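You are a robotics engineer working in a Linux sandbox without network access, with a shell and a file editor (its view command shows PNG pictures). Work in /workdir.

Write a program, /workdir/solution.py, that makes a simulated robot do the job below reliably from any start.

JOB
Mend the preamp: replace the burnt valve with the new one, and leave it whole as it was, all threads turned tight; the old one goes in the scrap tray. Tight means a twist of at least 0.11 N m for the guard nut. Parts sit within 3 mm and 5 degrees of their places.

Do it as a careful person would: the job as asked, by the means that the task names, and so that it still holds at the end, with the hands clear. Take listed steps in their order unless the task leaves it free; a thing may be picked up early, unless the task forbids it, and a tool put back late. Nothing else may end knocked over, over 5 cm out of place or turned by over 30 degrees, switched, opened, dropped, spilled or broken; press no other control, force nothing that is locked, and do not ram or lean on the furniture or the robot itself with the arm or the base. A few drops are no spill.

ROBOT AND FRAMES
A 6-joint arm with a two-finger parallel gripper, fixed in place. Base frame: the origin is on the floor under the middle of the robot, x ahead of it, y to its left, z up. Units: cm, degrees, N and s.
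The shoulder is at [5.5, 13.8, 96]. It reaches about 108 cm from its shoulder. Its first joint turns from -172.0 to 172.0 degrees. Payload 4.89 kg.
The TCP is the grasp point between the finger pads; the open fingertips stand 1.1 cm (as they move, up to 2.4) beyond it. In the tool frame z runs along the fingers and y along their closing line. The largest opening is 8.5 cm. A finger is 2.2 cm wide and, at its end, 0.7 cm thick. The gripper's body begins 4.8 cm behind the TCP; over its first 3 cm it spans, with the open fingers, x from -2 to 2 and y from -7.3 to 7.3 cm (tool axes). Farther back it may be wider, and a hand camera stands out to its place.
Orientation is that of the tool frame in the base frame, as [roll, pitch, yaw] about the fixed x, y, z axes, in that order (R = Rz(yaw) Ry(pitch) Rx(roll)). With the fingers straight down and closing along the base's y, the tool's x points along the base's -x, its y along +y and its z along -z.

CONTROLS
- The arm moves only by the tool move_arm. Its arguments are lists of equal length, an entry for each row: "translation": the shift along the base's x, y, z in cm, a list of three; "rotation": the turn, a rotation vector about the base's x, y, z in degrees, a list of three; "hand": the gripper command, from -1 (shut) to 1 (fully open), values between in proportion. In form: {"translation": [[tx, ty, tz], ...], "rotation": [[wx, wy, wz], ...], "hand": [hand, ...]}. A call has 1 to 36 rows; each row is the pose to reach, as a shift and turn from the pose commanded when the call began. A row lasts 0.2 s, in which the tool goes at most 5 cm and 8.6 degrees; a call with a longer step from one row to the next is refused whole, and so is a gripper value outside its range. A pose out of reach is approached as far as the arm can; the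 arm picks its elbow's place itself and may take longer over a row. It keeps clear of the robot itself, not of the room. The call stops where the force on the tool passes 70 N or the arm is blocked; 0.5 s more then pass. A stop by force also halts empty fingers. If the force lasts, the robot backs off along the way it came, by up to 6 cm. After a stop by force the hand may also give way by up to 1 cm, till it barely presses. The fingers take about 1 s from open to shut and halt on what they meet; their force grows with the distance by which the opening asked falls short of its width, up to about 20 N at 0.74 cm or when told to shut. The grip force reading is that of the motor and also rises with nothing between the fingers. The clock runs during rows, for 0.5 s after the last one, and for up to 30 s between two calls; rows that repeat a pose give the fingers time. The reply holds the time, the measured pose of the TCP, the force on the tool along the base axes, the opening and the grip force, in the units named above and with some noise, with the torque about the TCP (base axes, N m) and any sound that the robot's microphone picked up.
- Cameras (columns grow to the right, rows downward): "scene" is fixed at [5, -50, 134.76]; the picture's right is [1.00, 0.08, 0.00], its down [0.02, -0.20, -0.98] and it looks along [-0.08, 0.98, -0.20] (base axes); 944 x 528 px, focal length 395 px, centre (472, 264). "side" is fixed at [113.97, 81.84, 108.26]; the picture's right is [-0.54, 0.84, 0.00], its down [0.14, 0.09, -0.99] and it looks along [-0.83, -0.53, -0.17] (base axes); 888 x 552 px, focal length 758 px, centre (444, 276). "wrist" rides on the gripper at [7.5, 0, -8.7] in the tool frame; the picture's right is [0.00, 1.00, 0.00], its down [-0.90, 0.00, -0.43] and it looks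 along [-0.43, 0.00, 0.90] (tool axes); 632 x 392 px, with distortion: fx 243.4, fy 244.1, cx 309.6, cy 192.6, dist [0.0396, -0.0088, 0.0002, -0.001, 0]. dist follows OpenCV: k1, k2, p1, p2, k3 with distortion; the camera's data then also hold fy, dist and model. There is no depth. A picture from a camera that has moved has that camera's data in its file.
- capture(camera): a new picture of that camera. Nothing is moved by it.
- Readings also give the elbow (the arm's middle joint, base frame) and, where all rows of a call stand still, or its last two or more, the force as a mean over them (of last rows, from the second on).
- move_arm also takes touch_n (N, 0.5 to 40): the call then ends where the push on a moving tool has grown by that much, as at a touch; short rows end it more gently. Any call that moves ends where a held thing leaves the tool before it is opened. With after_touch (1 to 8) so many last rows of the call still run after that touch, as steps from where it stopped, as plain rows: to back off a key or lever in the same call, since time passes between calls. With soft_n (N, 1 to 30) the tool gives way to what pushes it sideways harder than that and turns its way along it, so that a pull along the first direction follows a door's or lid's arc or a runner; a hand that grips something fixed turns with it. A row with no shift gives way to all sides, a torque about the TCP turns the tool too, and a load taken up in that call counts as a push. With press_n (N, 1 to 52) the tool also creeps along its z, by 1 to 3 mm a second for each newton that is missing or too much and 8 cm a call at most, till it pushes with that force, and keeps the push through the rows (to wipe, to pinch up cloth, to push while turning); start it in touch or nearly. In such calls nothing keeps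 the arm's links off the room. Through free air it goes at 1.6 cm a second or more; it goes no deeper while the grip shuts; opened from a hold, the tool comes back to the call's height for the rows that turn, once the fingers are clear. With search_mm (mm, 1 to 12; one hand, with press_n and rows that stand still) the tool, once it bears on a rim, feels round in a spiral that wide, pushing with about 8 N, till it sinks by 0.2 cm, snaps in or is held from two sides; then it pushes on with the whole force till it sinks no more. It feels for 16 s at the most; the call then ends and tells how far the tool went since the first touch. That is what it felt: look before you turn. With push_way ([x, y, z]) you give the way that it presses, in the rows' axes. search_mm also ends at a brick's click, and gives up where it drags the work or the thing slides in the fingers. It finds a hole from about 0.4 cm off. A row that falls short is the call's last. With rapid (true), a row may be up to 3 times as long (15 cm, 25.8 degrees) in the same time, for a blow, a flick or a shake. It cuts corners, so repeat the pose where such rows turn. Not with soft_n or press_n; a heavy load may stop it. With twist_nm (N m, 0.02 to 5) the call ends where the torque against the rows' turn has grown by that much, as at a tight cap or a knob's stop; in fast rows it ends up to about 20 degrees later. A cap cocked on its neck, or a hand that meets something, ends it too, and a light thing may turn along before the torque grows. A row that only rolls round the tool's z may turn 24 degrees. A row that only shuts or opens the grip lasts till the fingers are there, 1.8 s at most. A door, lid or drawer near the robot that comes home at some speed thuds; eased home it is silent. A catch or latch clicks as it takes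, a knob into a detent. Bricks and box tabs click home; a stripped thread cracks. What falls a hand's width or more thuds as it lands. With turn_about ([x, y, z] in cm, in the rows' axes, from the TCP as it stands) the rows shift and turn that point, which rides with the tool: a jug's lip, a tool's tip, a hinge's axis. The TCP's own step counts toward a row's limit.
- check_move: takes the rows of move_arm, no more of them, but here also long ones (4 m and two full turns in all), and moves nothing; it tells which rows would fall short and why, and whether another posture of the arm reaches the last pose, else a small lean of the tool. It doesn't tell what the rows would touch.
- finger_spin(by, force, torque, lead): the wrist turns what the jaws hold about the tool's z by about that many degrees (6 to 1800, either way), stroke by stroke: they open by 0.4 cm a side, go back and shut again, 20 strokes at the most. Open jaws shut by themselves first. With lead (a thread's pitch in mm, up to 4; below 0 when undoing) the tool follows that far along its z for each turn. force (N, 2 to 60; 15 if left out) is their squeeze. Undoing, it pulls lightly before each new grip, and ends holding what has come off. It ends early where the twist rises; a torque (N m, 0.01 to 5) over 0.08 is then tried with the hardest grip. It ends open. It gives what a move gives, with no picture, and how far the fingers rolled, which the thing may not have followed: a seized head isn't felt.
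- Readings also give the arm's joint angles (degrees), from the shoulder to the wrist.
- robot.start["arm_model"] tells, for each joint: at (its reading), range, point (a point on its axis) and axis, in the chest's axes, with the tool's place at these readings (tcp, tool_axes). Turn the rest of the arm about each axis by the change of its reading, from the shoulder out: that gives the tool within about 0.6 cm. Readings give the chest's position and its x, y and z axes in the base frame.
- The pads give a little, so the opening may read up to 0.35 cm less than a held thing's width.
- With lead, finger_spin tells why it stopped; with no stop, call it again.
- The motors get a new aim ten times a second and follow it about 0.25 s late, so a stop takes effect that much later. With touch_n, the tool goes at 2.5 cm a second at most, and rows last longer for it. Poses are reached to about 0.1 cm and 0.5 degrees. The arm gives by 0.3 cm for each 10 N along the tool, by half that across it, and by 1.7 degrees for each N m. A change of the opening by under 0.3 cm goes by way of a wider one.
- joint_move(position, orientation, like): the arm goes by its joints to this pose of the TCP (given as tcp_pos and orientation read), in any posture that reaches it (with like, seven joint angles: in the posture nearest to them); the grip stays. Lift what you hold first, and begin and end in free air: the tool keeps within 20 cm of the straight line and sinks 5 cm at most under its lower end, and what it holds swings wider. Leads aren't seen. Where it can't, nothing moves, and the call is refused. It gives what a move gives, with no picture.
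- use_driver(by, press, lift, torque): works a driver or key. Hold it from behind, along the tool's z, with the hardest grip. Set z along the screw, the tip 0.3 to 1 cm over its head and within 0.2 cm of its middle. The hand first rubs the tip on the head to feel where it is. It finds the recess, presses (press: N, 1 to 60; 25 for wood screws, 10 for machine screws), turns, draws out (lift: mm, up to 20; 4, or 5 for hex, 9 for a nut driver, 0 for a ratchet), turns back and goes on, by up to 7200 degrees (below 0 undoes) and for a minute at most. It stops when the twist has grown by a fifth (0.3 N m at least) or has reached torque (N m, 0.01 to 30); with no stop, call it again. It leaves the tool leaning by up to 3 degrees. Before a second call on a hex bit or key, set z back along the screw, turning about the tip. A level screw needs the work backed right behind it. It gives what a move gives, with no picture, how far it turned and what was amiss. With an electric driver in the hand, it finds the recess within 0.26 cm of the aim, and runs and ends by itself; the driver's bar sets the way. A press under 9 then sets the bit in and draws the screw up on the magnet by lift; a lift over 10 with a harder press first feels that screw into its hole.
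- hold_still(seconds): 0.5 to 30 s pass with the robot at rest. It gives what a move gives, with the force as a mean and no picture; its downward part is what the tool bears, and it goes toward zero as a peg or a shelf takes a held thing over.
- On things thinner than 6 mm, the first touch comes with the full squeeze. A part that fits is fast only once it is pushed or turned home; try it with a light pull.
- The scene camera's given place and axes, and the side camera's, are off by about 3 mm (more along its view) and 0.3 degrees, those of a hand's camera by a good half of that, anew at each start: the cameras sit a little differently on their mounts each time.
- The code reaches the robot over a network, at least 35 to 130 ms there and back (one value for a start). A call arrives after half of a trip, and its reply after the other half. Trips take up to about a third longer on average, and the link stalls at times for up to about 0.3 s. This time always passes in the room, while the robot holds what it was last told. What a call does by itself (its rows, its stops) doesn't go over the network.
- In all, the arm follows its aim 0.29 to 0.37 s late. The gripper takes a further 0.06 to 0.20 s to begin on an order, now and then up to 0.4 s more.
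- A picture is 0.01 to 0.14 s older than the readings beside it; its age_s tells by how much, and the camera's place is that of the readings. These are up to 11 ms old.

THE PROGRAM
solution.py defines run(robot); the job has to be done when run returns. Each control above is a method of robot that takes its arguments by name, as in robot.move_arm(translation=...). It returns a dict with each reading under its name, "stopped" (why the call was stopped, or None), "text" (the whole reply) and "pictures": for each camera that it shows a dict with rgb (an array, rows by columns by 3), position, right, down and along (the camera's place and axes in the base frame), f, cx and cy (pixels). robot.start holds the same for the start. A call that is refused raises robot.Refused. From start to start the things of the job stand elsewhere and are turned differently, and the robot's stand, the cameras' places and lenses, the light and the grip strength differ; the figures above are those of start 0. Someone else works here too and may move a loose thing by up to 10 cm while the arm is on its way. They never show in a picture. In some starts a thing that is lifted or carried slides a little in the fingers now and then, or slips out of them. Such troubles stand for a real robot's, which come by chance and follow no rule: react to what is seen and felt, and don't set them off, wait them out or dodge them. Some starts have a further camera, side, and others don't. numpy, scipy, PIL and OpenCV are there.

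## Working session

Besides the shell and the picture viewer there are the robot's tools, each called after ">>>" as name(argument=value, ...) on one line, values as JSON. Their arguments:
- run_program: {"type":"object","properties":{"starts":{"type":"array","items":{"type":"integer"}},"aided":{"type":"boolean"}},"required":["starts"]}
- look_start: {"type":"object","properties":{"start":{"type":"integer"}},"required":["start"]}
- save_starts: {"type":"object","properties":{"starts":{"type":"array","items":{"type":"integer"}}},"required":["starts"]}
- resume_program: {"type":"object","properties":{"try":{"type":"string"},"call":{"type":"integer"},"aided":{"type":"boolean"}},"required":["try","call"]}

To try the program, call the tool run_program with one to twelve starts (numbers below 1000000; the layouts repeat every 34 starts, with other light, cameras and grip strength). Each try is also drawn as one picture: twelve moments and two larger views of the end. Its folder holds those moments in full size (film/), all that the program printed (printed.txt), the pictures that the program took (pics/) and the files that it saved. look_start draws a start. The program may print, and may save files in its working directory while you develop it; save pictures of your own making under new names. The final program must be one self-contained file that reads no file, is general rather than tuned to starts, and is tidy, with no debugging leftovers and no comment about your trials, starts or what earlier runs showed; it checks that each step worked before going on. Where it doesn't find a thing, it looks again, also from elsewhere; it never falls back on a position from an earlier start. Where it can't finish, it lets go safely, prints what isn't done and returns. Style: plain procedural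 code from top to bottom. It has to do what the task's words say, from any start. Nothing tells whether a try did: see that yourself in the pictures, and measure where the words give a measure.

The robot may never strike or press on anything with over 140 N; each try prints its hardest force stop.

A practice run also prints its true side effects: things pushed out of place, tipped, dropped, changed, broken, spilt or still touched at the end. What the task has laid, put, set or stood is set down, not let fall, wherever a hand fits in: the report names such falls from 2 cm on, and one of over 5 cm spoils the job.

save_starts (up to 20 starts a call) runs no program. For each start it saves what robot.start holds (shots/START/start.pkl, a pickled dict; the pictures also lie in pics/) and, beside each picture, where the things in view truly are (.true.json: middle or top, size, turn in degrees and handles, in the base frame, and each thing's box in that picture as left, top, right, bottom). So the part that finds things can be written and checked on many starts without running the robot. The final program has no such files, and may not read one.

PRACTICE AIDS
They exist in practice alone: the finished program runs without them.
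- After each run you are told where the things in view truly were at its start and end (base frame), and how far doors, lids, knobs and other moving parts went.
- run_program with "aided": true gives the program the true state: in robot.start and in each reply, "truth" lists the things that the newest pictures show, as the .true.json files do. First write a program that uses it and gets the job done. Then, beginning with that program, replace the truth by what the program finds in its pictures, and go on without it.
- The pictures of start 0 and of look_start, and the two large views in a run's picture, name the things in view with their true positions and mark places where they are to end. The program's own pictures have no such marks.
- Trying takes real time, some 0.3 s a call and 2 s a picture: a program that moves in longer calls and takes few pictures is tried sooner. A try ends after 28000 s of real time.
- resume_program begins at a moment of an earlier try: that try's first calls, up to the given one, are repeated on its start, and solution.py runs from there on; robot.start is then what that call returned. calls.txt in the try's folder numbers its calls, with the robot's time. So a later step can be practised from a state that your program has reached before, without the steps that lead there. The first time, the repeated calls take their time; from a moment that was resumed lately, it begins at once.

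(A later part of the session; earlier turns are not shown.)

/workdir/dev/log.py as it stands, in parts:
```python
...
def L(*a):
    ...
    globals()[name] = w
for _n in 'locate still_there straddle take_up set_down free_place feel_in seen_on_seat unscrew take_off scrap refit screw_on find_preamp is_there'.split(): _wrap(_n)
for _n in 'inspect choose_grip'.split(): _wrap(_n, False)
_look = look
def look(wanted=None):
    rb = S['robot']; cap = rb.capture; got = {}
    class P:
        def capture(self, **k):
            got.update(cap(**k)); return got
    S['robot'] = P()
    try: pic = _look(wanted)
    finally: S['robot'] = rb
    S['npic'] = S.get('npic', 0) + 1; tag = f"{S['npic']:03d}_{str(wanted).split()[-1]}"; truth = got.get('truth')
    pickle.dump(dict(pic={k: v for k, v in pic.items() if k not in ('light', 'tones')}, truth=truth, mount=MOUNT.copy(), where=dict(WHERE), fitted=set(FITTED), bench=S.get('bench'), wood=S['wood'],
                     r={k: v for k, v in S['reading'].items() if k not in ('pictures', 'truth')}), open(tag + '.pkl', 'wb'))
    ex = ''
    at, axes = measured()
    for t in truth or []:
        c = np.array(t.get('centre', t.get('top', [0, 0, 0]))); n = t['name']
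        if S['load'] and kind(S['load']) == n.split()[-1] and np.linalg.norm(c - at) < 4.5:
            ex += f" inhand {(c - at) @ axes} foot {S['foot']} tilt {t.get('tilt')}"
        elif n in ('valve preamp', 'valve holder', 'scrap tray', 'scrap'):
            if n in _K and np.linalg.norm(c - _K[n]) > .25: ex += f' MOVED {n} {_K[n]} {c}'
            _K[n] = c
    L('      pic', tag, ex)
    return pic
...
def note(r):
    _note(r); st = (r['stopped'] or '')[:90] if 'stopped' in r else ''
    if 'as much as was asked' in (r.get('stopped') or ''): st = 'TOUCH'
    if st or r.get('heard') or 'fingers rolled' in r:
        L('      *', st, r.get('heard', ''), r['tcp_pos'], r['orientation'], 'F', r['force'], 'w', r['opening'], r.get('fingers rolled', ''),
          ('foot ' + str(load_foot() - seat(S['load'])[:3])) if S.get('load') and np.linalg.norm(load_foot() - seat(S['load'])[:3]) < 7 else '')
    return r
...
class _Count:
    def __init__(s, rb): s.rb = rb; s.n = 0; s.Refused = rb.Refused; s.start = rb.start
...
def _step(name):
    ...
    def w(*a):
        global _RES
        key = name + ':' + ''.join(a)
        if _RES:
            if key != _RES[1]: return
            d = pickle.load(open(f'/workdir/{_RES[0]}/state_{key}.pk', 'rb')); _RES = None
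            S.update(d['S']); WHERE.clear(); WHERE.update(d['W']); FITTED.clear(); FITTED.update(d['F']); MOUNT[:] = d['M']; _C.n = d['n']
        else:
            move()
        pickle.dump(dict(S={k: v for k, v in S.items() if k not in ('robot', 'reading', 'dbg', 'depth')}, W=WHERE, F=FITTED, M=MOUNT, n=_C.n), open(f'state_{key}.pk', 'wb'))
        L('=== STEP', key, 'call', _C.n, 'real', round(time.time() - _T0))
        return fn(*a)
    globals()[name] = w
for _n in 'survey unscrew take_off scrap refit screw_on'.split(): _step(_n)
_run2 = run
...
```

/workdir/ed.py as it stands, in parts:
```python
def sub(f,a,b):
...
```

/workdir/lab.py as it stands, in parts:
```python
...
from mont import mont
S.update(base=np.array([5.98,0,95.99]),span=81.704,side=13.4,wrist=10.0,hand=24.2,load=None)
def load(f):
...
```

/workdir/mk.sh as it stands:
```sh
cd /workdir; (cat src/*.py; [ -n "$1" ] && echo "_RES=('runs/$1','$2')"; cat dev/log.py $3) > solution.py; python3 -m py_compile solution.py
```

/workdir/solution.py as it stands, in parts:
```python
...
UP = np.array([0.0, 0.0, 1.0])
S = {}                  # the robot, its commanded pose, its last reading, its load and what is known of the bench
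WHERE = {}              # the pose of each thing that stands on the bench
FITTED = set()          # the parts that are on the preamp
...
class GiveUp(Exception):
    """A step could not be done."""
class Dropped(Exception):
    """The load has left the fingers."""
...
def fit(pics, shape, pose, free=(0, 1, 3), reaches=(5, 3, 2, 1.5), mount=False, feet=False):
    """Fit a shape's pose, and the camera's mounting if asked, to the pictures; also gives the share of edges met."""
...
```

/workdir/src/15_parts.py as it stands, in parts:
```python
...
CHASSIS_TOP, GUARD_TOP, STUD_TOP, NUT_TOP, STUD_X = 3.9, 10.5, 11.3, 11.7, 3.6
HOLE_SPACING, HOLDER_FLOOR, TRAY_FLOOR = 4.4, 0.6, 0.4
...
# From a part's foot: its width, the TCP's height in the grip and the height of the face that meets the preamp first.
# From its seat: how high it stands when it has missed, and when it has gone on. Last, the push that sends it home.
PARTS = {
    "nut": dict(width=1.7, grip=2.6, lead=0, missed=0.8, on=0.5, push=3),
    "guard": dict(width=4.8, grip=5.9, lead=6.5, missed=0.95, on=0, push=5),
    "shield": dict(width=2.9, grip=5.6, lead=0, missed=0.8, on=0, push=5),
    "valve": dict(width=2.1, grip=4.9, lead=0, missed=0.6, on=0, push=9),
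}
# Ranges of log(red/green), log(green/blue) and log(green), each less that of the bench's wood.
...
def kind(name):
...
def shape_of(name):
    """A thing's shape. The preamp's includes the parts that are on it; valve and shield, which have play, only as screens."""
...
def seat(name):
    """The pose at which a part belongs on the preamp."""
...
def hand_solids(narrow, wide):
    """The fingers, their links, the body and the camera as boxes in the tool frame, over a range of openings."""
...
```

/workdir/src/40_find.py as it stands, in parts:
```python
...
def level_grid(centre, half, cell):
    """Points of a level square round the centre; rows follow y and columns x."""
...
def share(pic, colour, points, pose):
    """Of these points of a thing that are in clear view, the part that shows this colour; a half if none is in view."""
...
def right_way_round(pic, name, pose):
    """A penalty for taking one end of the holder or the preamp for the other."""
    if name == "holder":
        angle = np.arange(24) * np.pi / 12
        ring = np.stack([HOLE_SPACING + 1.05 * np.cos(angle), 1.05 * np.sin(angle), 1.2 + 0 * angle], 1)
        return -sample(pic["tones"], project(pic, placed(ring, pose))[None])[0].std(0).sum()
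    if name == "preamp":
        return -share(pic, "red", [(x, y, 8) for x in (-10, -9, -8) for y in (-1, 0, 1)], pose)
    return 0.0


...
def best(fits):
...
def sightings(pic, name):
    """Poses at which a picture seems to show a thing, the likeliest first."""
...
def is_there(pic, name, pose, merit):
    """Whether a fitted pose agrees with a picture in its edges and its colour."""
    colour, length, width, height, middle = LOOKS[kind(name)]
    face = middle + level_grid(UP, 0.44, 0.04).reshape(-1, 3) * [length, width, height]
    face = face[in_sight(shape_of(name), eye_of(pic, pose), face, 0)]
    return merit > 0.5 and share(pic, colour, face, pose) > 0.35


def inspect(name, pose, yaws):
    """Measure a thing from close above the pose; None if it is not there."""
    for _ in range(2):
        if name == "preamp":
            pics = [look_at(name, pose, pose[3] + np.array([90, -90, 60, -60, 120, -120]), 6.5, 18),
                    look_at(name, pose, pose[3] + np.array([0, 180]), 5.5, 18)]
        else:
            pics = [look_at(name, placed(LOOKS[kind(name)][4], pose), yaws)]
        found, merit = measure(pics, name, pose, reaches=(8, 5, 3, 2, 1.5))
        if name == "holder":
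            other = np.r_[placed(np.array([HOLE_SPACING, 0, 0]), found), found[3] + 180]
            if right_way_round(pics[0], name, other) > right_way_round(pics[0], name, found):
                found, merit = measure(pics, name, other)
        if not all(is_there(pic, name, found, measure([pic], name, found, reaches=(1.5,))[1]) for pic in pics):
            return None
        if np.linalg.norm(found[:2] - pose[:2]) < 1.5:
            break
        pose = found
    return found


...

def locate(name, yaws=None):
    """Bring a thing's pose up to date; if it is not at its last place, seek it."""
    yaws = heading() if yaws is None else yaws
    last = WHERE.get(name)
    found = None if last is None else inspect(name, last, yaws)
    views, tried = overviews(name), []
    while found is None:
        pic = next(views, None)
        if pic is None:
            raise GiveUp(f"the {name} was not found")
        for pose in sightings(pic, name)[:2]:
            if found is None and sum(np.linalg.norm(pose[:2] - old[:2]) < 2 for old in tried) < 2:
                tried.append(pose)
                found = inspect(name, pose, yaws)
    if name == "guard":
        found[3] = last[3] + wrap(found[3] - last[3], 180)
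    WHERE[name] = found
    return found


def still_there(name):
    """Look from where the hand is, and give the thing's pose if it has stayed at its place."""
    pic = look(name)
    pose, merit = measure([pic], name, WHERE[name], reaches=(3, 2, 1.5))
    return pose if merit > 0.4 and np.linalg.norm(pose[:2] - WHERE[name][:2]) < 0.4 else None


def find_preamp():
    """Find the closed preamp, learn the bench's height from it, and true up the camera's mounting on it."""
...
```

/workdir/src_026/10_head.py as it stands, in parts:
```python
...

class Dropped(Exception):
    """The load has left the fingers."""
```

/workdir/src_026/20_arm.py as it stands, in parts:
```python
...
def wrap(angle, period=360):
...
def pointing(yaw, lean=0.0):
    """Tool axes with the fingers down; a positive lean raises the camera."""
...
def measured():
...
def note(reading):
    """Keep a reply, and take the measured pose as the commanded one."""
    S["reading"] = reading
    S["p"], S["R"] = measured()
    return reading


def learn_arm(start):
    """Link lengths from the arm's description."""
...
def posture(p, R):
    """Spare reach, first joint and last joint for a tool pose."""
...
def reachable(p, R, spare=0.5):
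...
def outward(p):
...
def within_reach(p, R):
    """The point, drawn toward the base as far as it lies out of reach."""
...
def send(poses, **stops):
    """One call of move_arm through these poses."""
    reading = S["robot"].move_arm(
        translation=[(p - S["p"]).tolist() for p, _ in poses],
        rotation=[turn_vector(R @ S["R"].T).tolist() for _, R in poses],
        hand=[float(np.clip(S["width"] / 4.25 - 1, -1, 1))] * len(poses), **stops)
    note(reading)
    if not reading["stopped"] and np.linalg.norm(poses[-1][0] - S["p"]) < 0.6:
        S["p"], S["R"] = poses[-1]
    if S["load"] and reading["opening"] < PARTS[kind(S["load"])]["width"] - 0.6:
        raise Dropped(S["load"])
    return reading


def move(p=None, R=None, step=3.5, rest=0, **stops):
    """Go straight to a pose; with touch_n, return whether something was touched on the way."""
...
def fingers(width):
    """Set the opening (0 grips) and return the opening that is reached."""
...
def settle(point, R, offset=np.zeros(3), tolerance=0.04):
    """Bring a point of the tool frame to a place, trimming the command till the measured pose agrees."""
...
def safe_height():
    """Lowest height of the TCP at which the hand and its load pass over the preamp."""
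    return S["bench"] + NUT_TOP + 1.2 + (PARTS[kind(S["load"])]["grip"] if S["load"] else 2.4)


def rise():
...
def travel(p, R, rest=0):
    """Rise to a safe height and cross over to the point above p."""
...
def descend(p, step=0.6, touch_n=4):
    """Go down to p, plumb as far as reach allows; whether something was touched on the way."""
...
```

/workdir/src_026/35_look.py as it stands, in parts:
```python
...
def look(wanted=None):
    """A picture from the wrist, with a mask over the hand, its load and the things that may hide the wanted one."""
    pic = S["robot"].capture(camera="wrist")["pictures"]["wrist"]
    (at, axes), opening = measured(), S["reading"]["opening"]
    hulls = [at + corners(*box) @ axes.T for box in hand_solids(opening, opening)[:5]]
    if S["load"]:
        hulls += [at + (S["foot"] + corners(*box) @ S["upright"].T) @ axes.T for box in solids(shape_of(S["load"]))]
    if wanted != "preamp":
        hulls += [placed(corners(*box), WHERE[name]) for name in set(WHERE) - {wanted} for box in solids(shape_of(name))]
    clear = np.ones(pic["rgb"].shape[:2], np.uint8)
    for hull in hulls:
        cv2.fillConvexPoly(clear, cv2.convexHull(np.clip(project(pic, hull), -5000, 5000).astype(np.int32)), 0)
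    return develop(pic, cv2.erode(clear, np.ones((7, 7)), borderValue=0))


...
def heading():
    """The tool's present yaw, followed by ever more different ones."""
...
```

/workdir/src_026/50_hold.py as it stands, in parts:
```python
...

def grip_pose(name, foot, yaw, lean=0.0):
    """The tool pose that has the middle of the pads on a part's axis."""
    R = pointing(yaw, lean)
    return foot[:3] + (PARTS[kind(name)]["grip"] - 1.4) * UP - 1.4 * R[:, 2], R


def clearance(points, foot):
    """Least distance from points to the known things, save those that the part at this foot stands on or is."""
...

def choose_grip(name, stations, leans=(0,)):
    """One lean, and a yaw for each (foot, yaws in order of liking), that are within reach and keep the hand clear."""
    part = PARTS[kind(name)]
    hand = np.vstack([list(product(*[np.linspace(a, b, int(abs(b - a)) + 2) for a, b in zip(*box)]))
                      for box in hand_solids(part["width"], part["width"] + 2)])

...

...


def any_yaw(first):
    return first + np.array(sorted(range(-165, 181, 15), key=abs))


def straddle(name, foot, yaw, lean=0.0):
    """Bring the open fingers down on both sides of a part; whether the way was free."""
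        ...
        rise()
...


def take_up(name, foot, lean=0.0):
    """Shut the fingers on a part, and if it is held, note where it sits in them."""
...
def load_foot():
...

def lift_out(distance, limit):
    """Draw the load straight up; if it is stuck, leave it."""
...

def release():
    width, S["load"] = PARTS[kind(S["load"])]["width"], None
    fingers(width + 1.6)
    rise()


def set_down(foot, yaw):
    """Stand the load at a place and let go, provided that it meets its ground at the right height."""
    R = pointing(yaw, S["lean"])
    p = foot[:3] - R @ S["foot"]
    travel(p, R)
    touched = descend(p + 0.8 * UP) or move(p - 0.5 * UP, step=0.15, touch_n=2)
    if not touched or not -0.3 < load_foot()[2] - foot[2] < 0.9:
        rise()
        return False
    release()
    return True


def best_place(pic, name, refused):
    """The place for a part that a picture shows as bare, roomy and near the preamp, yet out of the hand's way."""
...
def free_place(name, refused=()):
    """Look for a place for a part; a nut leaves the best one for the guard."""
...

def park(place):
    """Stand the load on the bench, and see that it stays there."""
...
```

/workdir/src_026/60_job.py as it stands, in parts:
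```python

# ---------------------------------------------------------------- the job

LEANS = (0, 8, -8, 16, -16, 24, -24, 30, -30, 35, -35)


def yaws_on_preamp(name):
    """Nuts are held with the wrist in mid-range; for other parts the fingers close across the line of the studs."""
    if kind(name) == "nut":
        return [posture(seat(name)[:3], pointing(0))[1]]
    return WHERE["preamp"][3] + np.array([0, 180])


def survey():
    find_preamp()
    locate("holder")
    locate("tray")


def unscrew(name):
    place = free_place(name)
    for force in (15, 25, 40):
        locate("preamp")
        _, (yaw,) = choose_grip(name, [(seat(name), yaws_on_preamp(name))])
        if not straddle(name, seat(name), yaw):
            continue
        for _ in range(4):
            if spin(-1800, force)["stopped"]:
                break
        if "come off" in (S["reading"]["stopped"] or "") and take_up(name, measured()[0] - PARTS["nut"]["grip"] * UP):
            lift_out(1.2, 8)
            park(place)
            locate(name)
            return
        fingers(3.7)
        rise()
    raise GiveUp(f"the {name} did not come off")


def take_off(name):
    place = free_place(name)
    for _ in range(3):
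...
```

View /workdir/pics/v.png

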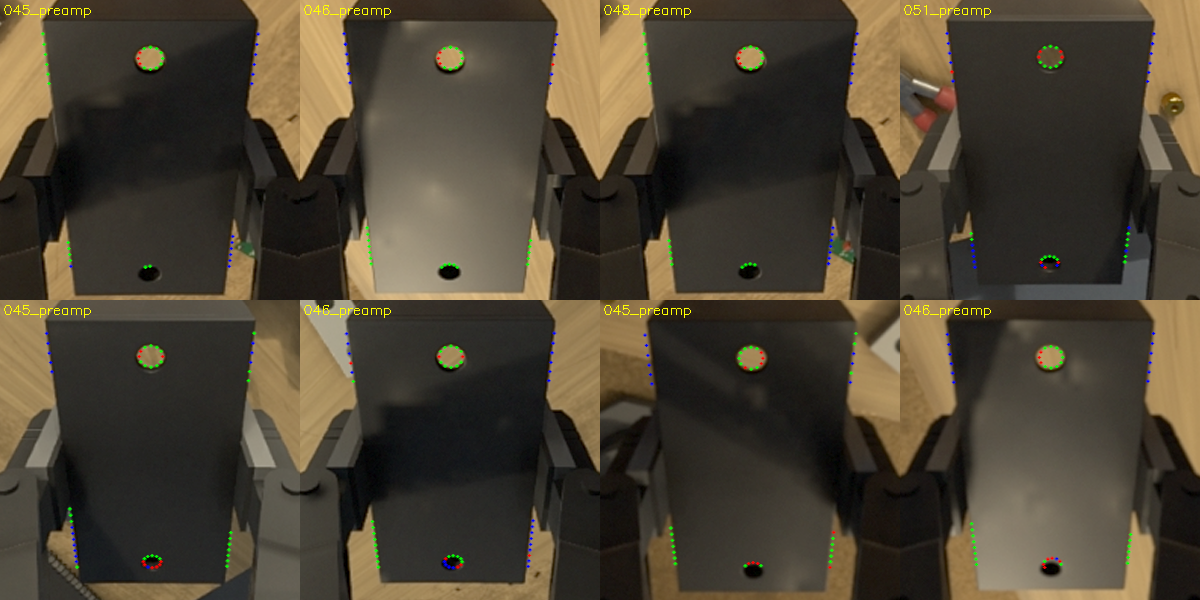

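```bash
cd /workdir && python3 - <<'E'
from ed import sub
sub('src/15_parts.py','''# From its seat: how high it stands when it has missed, and when it has gone on. Last, the push that sends it home.
PARTS = {
    "nut": dict(width=1.7, grip=2.6, lead=0, missed=0.8, on=0.5, push=3),
    "guard": dict(width=4.8, grip=5.9, lead=6.5, missed=0.95, on=0, push=5),
    "shield": dict(width=2.9, grip=5.6, lead=0, missed=0.8, on=0, push=5),
    "valve": dict(width=2.1, grip=4.9, lead=0, missed=0.6, on=0, push=9),
}''','''# From its seat: how high it stands when it is still free, when it has missed, and when it has gone on.
# Then how far aside its seat may be sought, the push that sends it home, the most pull, and the hand's most lean.
PARTS = {
    "nut": dict(width=1.7, grip=2.6, lead=0, free=1.6, missed=0.8, on=0.5, seek=0.3, push=3, pull=8, lean=4),
    "guard": dict(width=4.8, grip=5.9, lead=6.5, free=2, missed=1.1, on=0, seek=0.4, push=5, pull=15, lean=6),
    "shield": dict(width=2.9, grip=5.6, lead=0, free=6.2, missed=0.8, on=0, seek=0.13, push=5, pull=15, lean=6),
    "valve": dict(width=2.1, grip=4.9, lead=0, free=1.4, missed=0.6, on=0, seek=0.3, push=9, pull=30, lean=35),
}''')
sub('src/20_arm.py','''    S["reading"] = reading
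    S["p"], S["R"] = measured()''','''    S["reading"] = reading
    S["heard"] += reading.get("heard") or ""
    S["p"], S["R"] = measured()''')
sub('src/20_arm.py','''(PARTS[kind(S["load"])]["grip"] if S["load"] else 2.4)''','''max(2.4, (S["foot"] @ S["upright"] @ -UP) if S["load"] else 0)''')
sub('src/35_look.py','''    pic = S["robot"].capture(camera="wrist")["pictures"]["wrist"]
    (at, axes), opening = measured(), S["reading"]["opening"]
''','''    S["reading"] = S["robot"].capture(camera="wrist")
    pic, (at, axes), opening = S["reading"]["pictures"]["wrist"], measured(), S["reading"]["opening"]
''')
sub('src/35_look.py','''    if S["load"]:
        hulls +=''','''    if S["load"] not in (None, wanted):
        hulls +=''')
sub('src/35_look.py','''    if wanted != "preamp":''','''    if wanted is None or wanted not in ("preamp", S["load"]):''')
sub('src/40_find.py','return merit > 0.5 and share(pic, colour, face, pose) > 0.35','return merit > 0.42 and share(pic, colour, face, pose) > (0.8 if name == "preamp" else 0.35)')
sub('src/40_find.py','found, merit = measure(pics, name, pose, reaches=(8, 5, 3, 2, 1.5))','found, _ = refine(pics, name, pose)')
sub('src/40_find.py','found, merit = measure(pics, name, other)','found, _ = refine(pics, name, other)')
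sub('src/40_find.py','''        for pose in sightings(pic, name)[:2]:
            if found is None''','''        seen = [pose for pose in sightings(pic, name) if name != "preamp" or abs(wrap(pose[3] - last[3])) < 90]
        for pose in seen[:2]:
            if found is None''')
sub('src/40_find.py','''    if name == "guard":
        found[3] = last[3] + wrap(found[3] - last[3], 180)
    WHERE[name] = found
    return found
''','''    if name == "guard":
        found[3] = last[3] + wrap(found[3] - last[3], 180)
    if name == "preamp" and not afresh:
        play = 0.2 if "guard" in FITTED else 0.1
        if np.linalg.norm(found[:2] - last[:2]) < play and abs(wrap(found[3] - last[3])) < 1:
            found = last
    WHERE[name] = found
    return found
''')
sub('src/40_find.py','''def locate(name, yaws=None):
    """Bring a thing's pose up to date; if it is not at its last place, seek it."""''','''def locate(name, yaws=None, afresh=False):
    """Bring a thing's pose up to date; if it is not at its last place, seek it.

    The preamp's pose is first measured from many sides, so it is kept while later pictures agree with it.
    """''')
s=open('src/50_hold.py').read()
a=s.index('def choose_grip'); b=s.index('def any_yaw')
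s=s[:a]+'''def choose_grip(name, stations):
    """One lean, and a yaw for each (foot, yaws in order of liking), that are within reach and keep the hand clear."""
    part = PARTS[kind(name)]
    leans = [S["lean"]] if S["load"] else [part["lean"] * k / 6 for k in sorted(range(-6, 7), key=abs)]
    hand = np.vstack([list(product(*[np.linspace(a, b, int(abs(b - a)) + 2) for a, b in zip(*box)]))
                      for box in hand_solids(part["width"], part["width"] + 2)])

    def cost(foot, yaw, lean):
        p, R = grip_pose(name, foot, yaw, lean)
        if not reachable(p + 1.2 * UP, R, 0.15):
            return np.inf
        top = np.r_[p[:2], S["bench"] + NUT_TOP + 1.2 + part["grip"]]
        room = min(clearance(within_reach(q, R) + hand @ R.T, foot) for q in (p, (p + top) / 2))
        return np.inf if room < 0.2 else 0.6 * np.linalg.norm(within_reach(top, R) - top) + 3 * max(0, 1.5 - room)

    least, choice = np.inf, None
    for lean in leans:
        total = 1.4 * abs(lean) / part["lean"]
        if total < least:
            picks = [min((cost(foot, yaw, lean) + 0.01 * rank, yaw) for rank, yaw in enumerate(yaws)) for foot, yaws in stations]
            total += sum(pick[0] for pick in picks)
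            if total < least:
                least, choice = total, (lean, picks[0][1])
    if choice is None:
        raise GiveUp(f"there is no way to get at the {name} or its place")
    return choice


'''.replace("One lean, and a yaw for each (foot, yaws in order of liking), that are within reach and keep the hand clear.","A lean that suits all stations (foot, yaws in order of liking), within reach and clear, and the first one's yaw.")+s[b:]
a=s.index('def lift_out'); b=s.index('def best_place')
s=s[:a]+'''def release():
    width, S["load"] = PARTS[kind(S["load"])]["width"], None
    fingers(width + 1.6)
    rise()


def set_down(foot, yaw, highest=1.1):
    """Stand the load at a place and let go, provided that it meets its ground at about the right height."""
    R = pointing(yaw, S["lean"])
    p = foot[:3] - R @ S["foot"]
    travel(p, R)
    touched = descend(p + 1.2 * UP) or move(p - 1.2 * UP, step=0.15, touch_n=2)
    if not touched or load_foot()[2] - foot[2] > highest:
        rise()
        return False
    release()
    return True


'''+s[b:]
a=s.index('def park')
s=s[:a]+'''def resting_place(name, refused=()):
    """Where a part stands while it is off the preamp: the burnt valve in the tray, on its near side if that is far off."""
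    if name == "burnt valve":
        middle = locate("tray")[:3] + TRAY_FLOOR * UP
        return middle - np.clip((np.linalg.norm((middle - S["base"])[:2]) - 90) / 4, 0, 1.8) * outward(middle)
    if name == "new valve":
        return locate("holder")[:3] + HOLDER_FLOOR * UP
    return free_place(name, refused)


def put_aside(place=None):
    """Stand the load at its resting place."""
    name, refused = S["load"], []
    for highest in (1.1, 1.1, 1.6):
        if place is None:
            place = resting_place(name, refused)
        _, yaw = choose_grip(name, [(place, any_yaw(heading()[0]))])
        if set_down(place, yaw, highest):
            if kind(name) != "valve":
                WHERE[name] = np.r_[place, yaw]
                locate(name)
            return
        refused.append(place)
        place = None
    raise GiveUp(f"the {name} could not be set down")


def lead_shift():
    """How far the load stands from its seat, taken at the face that meets the preamp first."""
    lead = PARTS[kind(S["load"])]["lead"] * UP
    return load_foot() + measured()[1] @ S["upright"] @ lead - lead - seat(S["load"])[:3]


def tap(R, aim, height):
    """From this height, lower the load till it touches, aimed that far beside its seat; how far from the seat it stands."""
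    lead = PARTS[kind(S["load"])]["lead"] * UP
    settle(seat(S["load"])[:3] + aim + lead + height * UP, R, S["foot"] + S["upright"] @ lead)
    move(S["p"] - (height + 1) * UP, step=0.1, touch_n=2.5)
    return lead_shift()


def follow_slide(R):
    """Note how far the load has slid in the fingers: by sight, or by resting it on the stud beside its hole."""
    name, part = S["load"], PARTS[kind(S["load"])]
    if kind(name) in ("nut", "guard"):
        slide = part["missed"] - tap(R, 0.45 * R[:, 1], lead_shift()[2])[2]
        move(S["p"] + 0.3 * UP)
    else:
        move(rest=2)
        pic, pose = look(name), np.r_[load_foot(), 0]
        found, merit = best(fit([pic], shape_of(name), pose + [0, 0, z, 0], free=(1, 2), reaches=(3, 2, 1.5), feet=True)
                            for z in np.arange(-1.6, 1.3, 0.4))
        slide = found[2] - pose[2] if merit > 0.45 and abs(found[2] - pose[2]) > 0.2 else 0
    S["foot"] = S["foot"] + slide * S["upright"] @ UP


def feel_in(yaw):
    """Lower the load onto its seat, tapping round the likeliest places till it goes on; whether it went home."""
    name, part = S["load"], PARTS[kind(S["load"])]
    R = pointing(yaw, S["lean"])
    p = seat(name)[:3] - R @ S["foot"]
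    travel(p, R)
    if descend(p + part["free"] * UP, step=0.4, touch_n=3):
        move(S["p"] + 0.4 * UP)
    if lead_shift()[2] > part["free"] + 1.5:
        return False
    S["heard"] = ""
    follow_slide(R)
    shifts = level_grid(np.zeros(3), 0.4, 0.02)
    spread = np.linalg.norm(shifts, axis=2)
    belief = np.exp(-0.5 * (spread / 0.06) ** 2) + 0.06 * np.exp(-0.5 * (spread / 0.15) ** 2)
    for _ in range(18):
        aim = shifts.reshape(-1, 3)[(cv2.GaussianBlur(belief, (0, 0), 2.5) * (spread < part["seek"])).argmax()]
        shift = tap(R, aim, lead_shift()[2])
        snapped = "snap" in S["heard"] and kind(name) == "valve"
        if snapped or shift[2] < (part["missed"] + part["on"]) / 2:
            touched = move(S["p"] - 1.2 * UP, step=0.1, touch_n=part["push"])
            return touched and (snapped or abs(lead_shift()[2] - part["on"]) < 0.3)
        if shift[2] > part["missed"] + 0.3:
            break
        belief *= 1 - 0.8 * np.exp(-(np.linalg.norm((shifts - shift)[..., :2], axis=2) / 0.07) ** 4)
        move(S["p"] + (max(0, part["missed"] - shift[2]) + 0.25) * UP)
    return False


def spin(by, **limit):
    """Turn the nut between the fingers, following its thread."""
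    reading = note(S["robot"].finger_spin(by=by, force=20 if by < 0 else 15, lead=float(np.copysign(0.8, by)), **limit))
    S["width"] = PARTS["nut"]["width"] + 0.9
    return reading
'''
open('src/50_hold.py','w').write(s)
open('src/60_job.py','w').write('''

# ---------------------------------------------------------------- the job

def yaws_on_preamp(name):
    """Nuts are held with the wrist in mid-range; for other parts the fingers close across the line of the studs."""
    if kind(name) == "nut":
        return [posture(seat(name)[:3], pointing(0))[1]]
    return WHERE["preamp"][3] + np.array([0, 180])


def survey():
    find_preamp()
    locate("holder")
    locate("tray")


def grip_on_seat(name, stations=()):
    """Take hold of a part on the preamp, in a way that also suits these further stations."""
    for _ in range(3):
        locate("preamp")
        lean, yaw = choose_grip(name, [(seat(name), yaws_on_preamp(name)), *stations])
        if straddle(name, seat(name), yaw, lean) and take_up(name, seat(name), lean):
            return
    raise GiveUp(f"the {name} could not be gripped")


def leave_on():
    FITTED.add(S["load"])
    release()


def lift_off():
    """Draw the load straight up from its seat; if it is stuck, leave it there."""
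    name = S["load"]
    if move(S["p"] + 1.2 * UP, step=0.3, touch_n=PARTS[kind(name)]["pull"]):
        leave_on()
        raise GiveUp(f"the {name} is stuck")
    rise()


def unscrew(name):
    for _ in range(3):
        stopped = spin(-1800)["stopped"]
        if stopped:
            break
    if "come off" not in (stopped or ""):
        leave_on()
        raise GiveUp(f"the {name} did not come off")
    fingers(0)
    S.update(lean=0, upright=pointing(0).T, foot=PARTS["nut"]["grip"] * UP)


def take_off(name):
    if name not in FITTED:
        return
    place = resting_place(name)
    grip_on_seat(name, [(place, any_yaw(yaws_on_preamp(name)[0]))])
    if kind(name) == "nut":
        unscrew(name)
    lift_off()
    put_aside(None if kind(name) == "valve" else place)


def fetch(name):
    """Take a part from the bench, or the new valve from its holder."""
    thing = "holder" if name == "new valve" else name
    for _ in range(4):
        pose = locate(thing, None if thing == "holder" else WHERE[name][3] + np.array([0, 180]))
        foot = pose[:3] + (HOLDER_FLOOR * UP if thing == "holder" else 0)
        yaws = pose[3] + np.array([0, 180]) if name == "guard" else any_yaw(yaws_on_preamp(name)[0] if thing == "holder" else pose[3])
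        lean, yaw = choose_grip(name, [(foot, yaws), (seat(name), yaws_on_preamp(name))])
        travel(foot, pointing(yaw), rest=2)
        if still_there(thing) and straddle(name, foot, yaw, lean) and take_up(name, foot, lean):
            move(S["p"] + 1.2 * UP, step=0.3)
            return
    raise GiveUp(f"the {name} could not be gripped")


def seen_on_seat(name):
    """Whether a part shows on its seat, seen from above it."""
    move(rest=2)
    pose, merit = measure([look("preamp")], name, seat(name), reaches=(4, 2, 1.5))
    return merit > 0.3 and np.linalg.norm(pose[:2] - seat(name)[:2]) < 0.4


def press_valve():
    """Send the new valve home again after it has sprung loose."""
    grip_on_seat("new valve")
    move(S["p"] - 1.2 * UP, step=0.1, touch_n=PARTS["valve"]["push"])
    leave_on()


def tighten(name):
    """Run a nut down its stud and turn it tight; the last, lower torques are for a grip that slips at the first."""
    yaw, lean, rolled = heading()[0], S["lean"], 0
    S["load"] = None
    FITTED.add(name)
    move(S["p"] + 0.05 * UP)
    for by, torque in ((270, 0.15), (900, 0.15), (900, 0.15), (720, 0.15), (540, 0.135), (540, 0.125)):
        reading = spin(by, torque=torque)
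        rolled += abs(reading["fingers rolled"])
        if reading["stopped"]:
            break
        height = max(0.15, PARTS["nut"]["on"] - 0.08 * rolled / 360)
        settle(*grip_pose(name, seat(name)[:3] + height * UP, yaw, lean))
    fingers(3.7)
    rise()
    if "torque" not in (reading["stopped"] or "") or rolled < 1500:
        raise GiveUp(f"the {name} did not turn down tight")


def put_on(name):
    take_off(name)
    fetch(name)
    for afresh in (False, True):
        locate("preamp", afresh=afresh)
        _, yaw = choose_grip(name, [(seat(name), yaws_on_preamp(name))])
        home = feel_in(yaw)
        loosened = name == "shield" and "pop" in S["heard"]
        if home and not loosened:
            break
        lift_off()
        if loosened or afresh:
            put_aside()
            if loosened:
                press_valve()
            raise GiveUp(f"the {name} did not go on")
    if kind(name) == "nut":
        tighten(name)
    else:
        leave_on()
    if not seen_on_seat(name):
        raise Dropped(name)


def retrieve(name):
    """Find a part that has left the fingers: on its seat, or standing on the bench."""
    spot, S["load"] = measured()[0], None
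    FITTED.discard(name)
    fingers(PARTS[kind(name)]["width"] + 2)
    rise()
    FITTED.add(name)
    locate("preamp")
    travel(seat(name), pointing(yaws_on_preamp(name)[0]))
    if not seen_on_seat(name):
        FITTED.discard(name)
        if kind(name) == "valve":
            raise GiveUp(f"the {name} has fallen")
        WHERE[name] = np.r_[spot[:2], S["bench"], heading()[0]]
        locate(name)


def persist(step, name):
    """Do a step, and after a mishap set things right and try it again."""
    for tries_left in (3, 2, 1, 0):
        try:
            return step(name)
        except Dropped as part:
            retrieve(str(part))
            if not tries_left:
                raise GiveUp(f"the {part} keeps slipping")
        except GiveUp:
            if S["load"] or not tries_left:
                raise
            rise()


def let_go():
    """Lower whatever is held till it stands on something, let go of it, and take the hand clear."""
    try:
        if S["load"] and S["reading"]["opening"] > PARTS[kind(S["load"])]["width"] - 0.6:
            rise()
            place = free_place(S["load"])
            set_down(place, heading()[0], highest=np.inf)
    except (GiveUp, Dropped, S["robot"].Refused):
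        pass
    try:
        if S["load"]:
            S["load"] = None
            descend(np.r_[S["p"][:2], S["bench"] + 2], step=0.4, touch_n=3)
        fingers(max(S["width"], S["reading"]["opening"] + 1))
        move([*S["p"][:2], max(S["p"][2], S["base"][2] + 8)], step=1.5)
    except (GiveUp, S["robot"].Refused):
        pass


def run(robot):
    S.update(robot=robot, width=8.5, load=None, heard="", wood=np.array([0.26, 0.58, 5.0]))
    FITTED.update({"inner nut", "outer nut", "guard", "shield", "burnt valve"})
    note(robot.start)
    learn_arm(robot.start)
    steps = [(take_off, name) for name in ("outer nut", "inner nut", "guard", "shield", "burnt valve")]
    steps += [(put_on, name) for name in ("new valve", "shield", "guard", "inner nut", "outer nut")]
    try:
        survey()
        while steps:
            persist(*steps[0])
            steps.pop(0)
        print("Done: the new valve is in, the preamp is closed and tight, and the burnt valve is in the scrap tray.")
    except (GiveUp, Dropped, robot.Refused) as reason:
        left = "; ".join(f"{'take off' if step is take_off else 'put on'} the {name}" for step, name in steps)
        print(f"Stopped: {reason}. Not done: {left}.")
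    let_go()
''')
sub('src/40_find.py','''    """Look from where the hand is, and give the thing's pose if it has stayed at its place."""
    pic = look(name)
    pose, merit = measure([pic], name, WHERE[name], reaches=(3, 2, 1.5))
    return pose if merit > 0.4 and np.linalg.norm(pose[:2] - WHERE[name][:2]) < 0.4 else None''','''    """Whether a thing has stayed at its place, seen from where the hand is."""
    pose, merit = measure([look(name)], name, WHERE[name], reaches=(3, 2, 1.5))
    return merit > 0.35 and np.linalg.norm(pose[:2] - WHERE[name][:2]) < 0.4''')
sub('src/50_hold.py','def straddle(name, foot, yaw, lean=0.0)','def straddle(name, foot, yaw, lean)')
sub('src/50_hold.py','def take_up(name, foot, lean=0.0)','def take_up(name, foot, lean)')
sub('src/50_hold.py','def grip_pose(name, foot, yaw, lean=0.0)','def grip_pose(name, foot, yaw, lean)')
# dev log
sub('dev/log.py',"'locate still_there straddle take_up set_down free_place feel_in seen_on_seat unscrew take_off scrap refit screw_on find_preamp is_there'","'locate still_there straddle take_up set_down free_place feel_in seen_on_seat unscrew tighten retrieve press_valve find_preamp is_there'")
sub('dev/log.py',"for _n in 'survey unscrew take_off scrap refit screw_on'.split(): _step(_n)","""for _n in 'survey persist'.split(): _step(_n)
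for _c in (GiveUp, Dropped):
    _c.__init__ = lambda s, m: (L('!!!', type(s).__name__, m), Exception.__init__(s, m))[1]
_fs = follow_slide
def follow_slide(R):
    f = S['foot']; _fs(R); L('    follow_slide', f, S['foot'])
_measure = measure
def measure(pics, name, pose, **k):
    r = _measure(pics, name, pose, **k)
    if sys._getframe(1).f_code.co_name in ('still_there', 'seen_on_seat'): L('        measure', name, r[0] - pose, round(float(r[1]), 2))
    return r
_refine = refine
def refine(pics, name, pose):
    r = _refine(pics, name, pose); L('        refine', name, r[0] - pose, round(float(r[1]), 2)); return r""")
sub('dev/log.py',"key = name + ':' + ''.join(a)","key = (a[0].__name__ + ':' + a[1]) if a else name")
sub('dev/log.py',"""    rb = S['robot']; cap = rb.capture; got = {}
    class P:
        def capture(self, **k):
            got.update(cap(**k)); return got
    S['robot'] = P()
    try: pic = _look(wanted)
    finally: S['robot'] = rb
""","""    pic = _look(wanted); got = S['reading']
""")
sub('dev/log.py',"('foot ' + str(load_foot() - seat(S['load'])[:3]))","('foot ' + str(lead_shift()))")
sub('lab.py',"load=None)","load=None,heard='')")
E
./mk.sh; python3 -m pyflakes solution.py 2>&1 | head; grep -n '"heard"\|heard' runs/026_start1/calls.txt | head -3
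```

```text
python3.13: No module named pyflakes
```

```bash
cd /workdir && python3 - <<'E'
from ed import sub
sub('src/40_find.py','def locate(name, yaws=None, afresh=False)','def locate(name, yaws=None)')
sub('src/40_find.py','if name == "preamp" and not afresh:','if name == "preamp":')
sub('src/60_job.py','''    for afresh in (False, True):
        locate("preamp", afresh=afresh)''','''    for last_try in (False, True):
        locate("preamp")''')
sub('src/60_job.py','if loosened or afresh:','if loosened or last_try:')
sub('src/60_job.py','''    if not seen_on_seat(name):
        raise Dropped(name)''','''    if not seen_on_seat(name) and kind(name) != "valve":
        raise Lost(name)''')
sub('src/60_job.py','''            return
    raise GiveUp(f"the {name} could not be gripped")


def leave_on''','''            return
    raise Lost(name)


def leave_on''')
sub('src/60_job.py','''    spot, S["load"] = measured()[0], None
    FITTED.discard(name)
    fingers(PARTS[kind(name)]["width"] + 2)
    rise()
    FITTED.add(name)
    locate("preamp")
    travel(seat(name), pointing(yaws_on_preamp(name)[0]))
    if not seen_on_seat(name):
        FITTED.discard(name)
        if kind(name) == "valve":
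            raise GiveUp(f"the {name} has fallen")
        WHERE[name] = np.r_[spot[:2], S["bench"], heading()[0]]
        locate(name)
''','''    spot = measured()[0]
    FITTED.discard(name)
    fingers(PARTS[kind(name)]["width"] + 2)
    travel(seat(name), pointing(yaws_on_preamp(name)[0]))
    if seen_on_seat(name):
        FITTED.add(name)
    elif kind(name) == "valve":
        raise GiveUp(f"the {name} has fallen")
    else:
        WHERE[name] = np.r_[spot[:2], S["bench"], heading()[0]]
        locate(name)
''')
sub('src/60_job.py','''        if S["load"] and S["reading"]["opening"] > PARTS[kind(S["load"])]["width"] - 0.6:
            rise()
            place = free_place(S["load"])
            set_down(place, heading()[0], highest=np.inf)''','''        if S["load"]:
            rise()
            set_down(free_place(S["load"]), heading()[0], highest=np.inf)''')
sub('src/20_arm.py','''        raise Dropped(S["load"])''','''        name, S["load"] = S["load"], None
        raise Lost(name)''')
sub('src/10_head.py','''class Dropped(Exception):
    """The load has left the fingers."""''','''class Lost(Exception):
    """The named part is not in the fingers, or not on its seat, when it should be."""''')
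E
sed -i 's/Dropped/Lost/g' src/*.py dev/log.py; ./mk.sh
```

```text
(no output)
```

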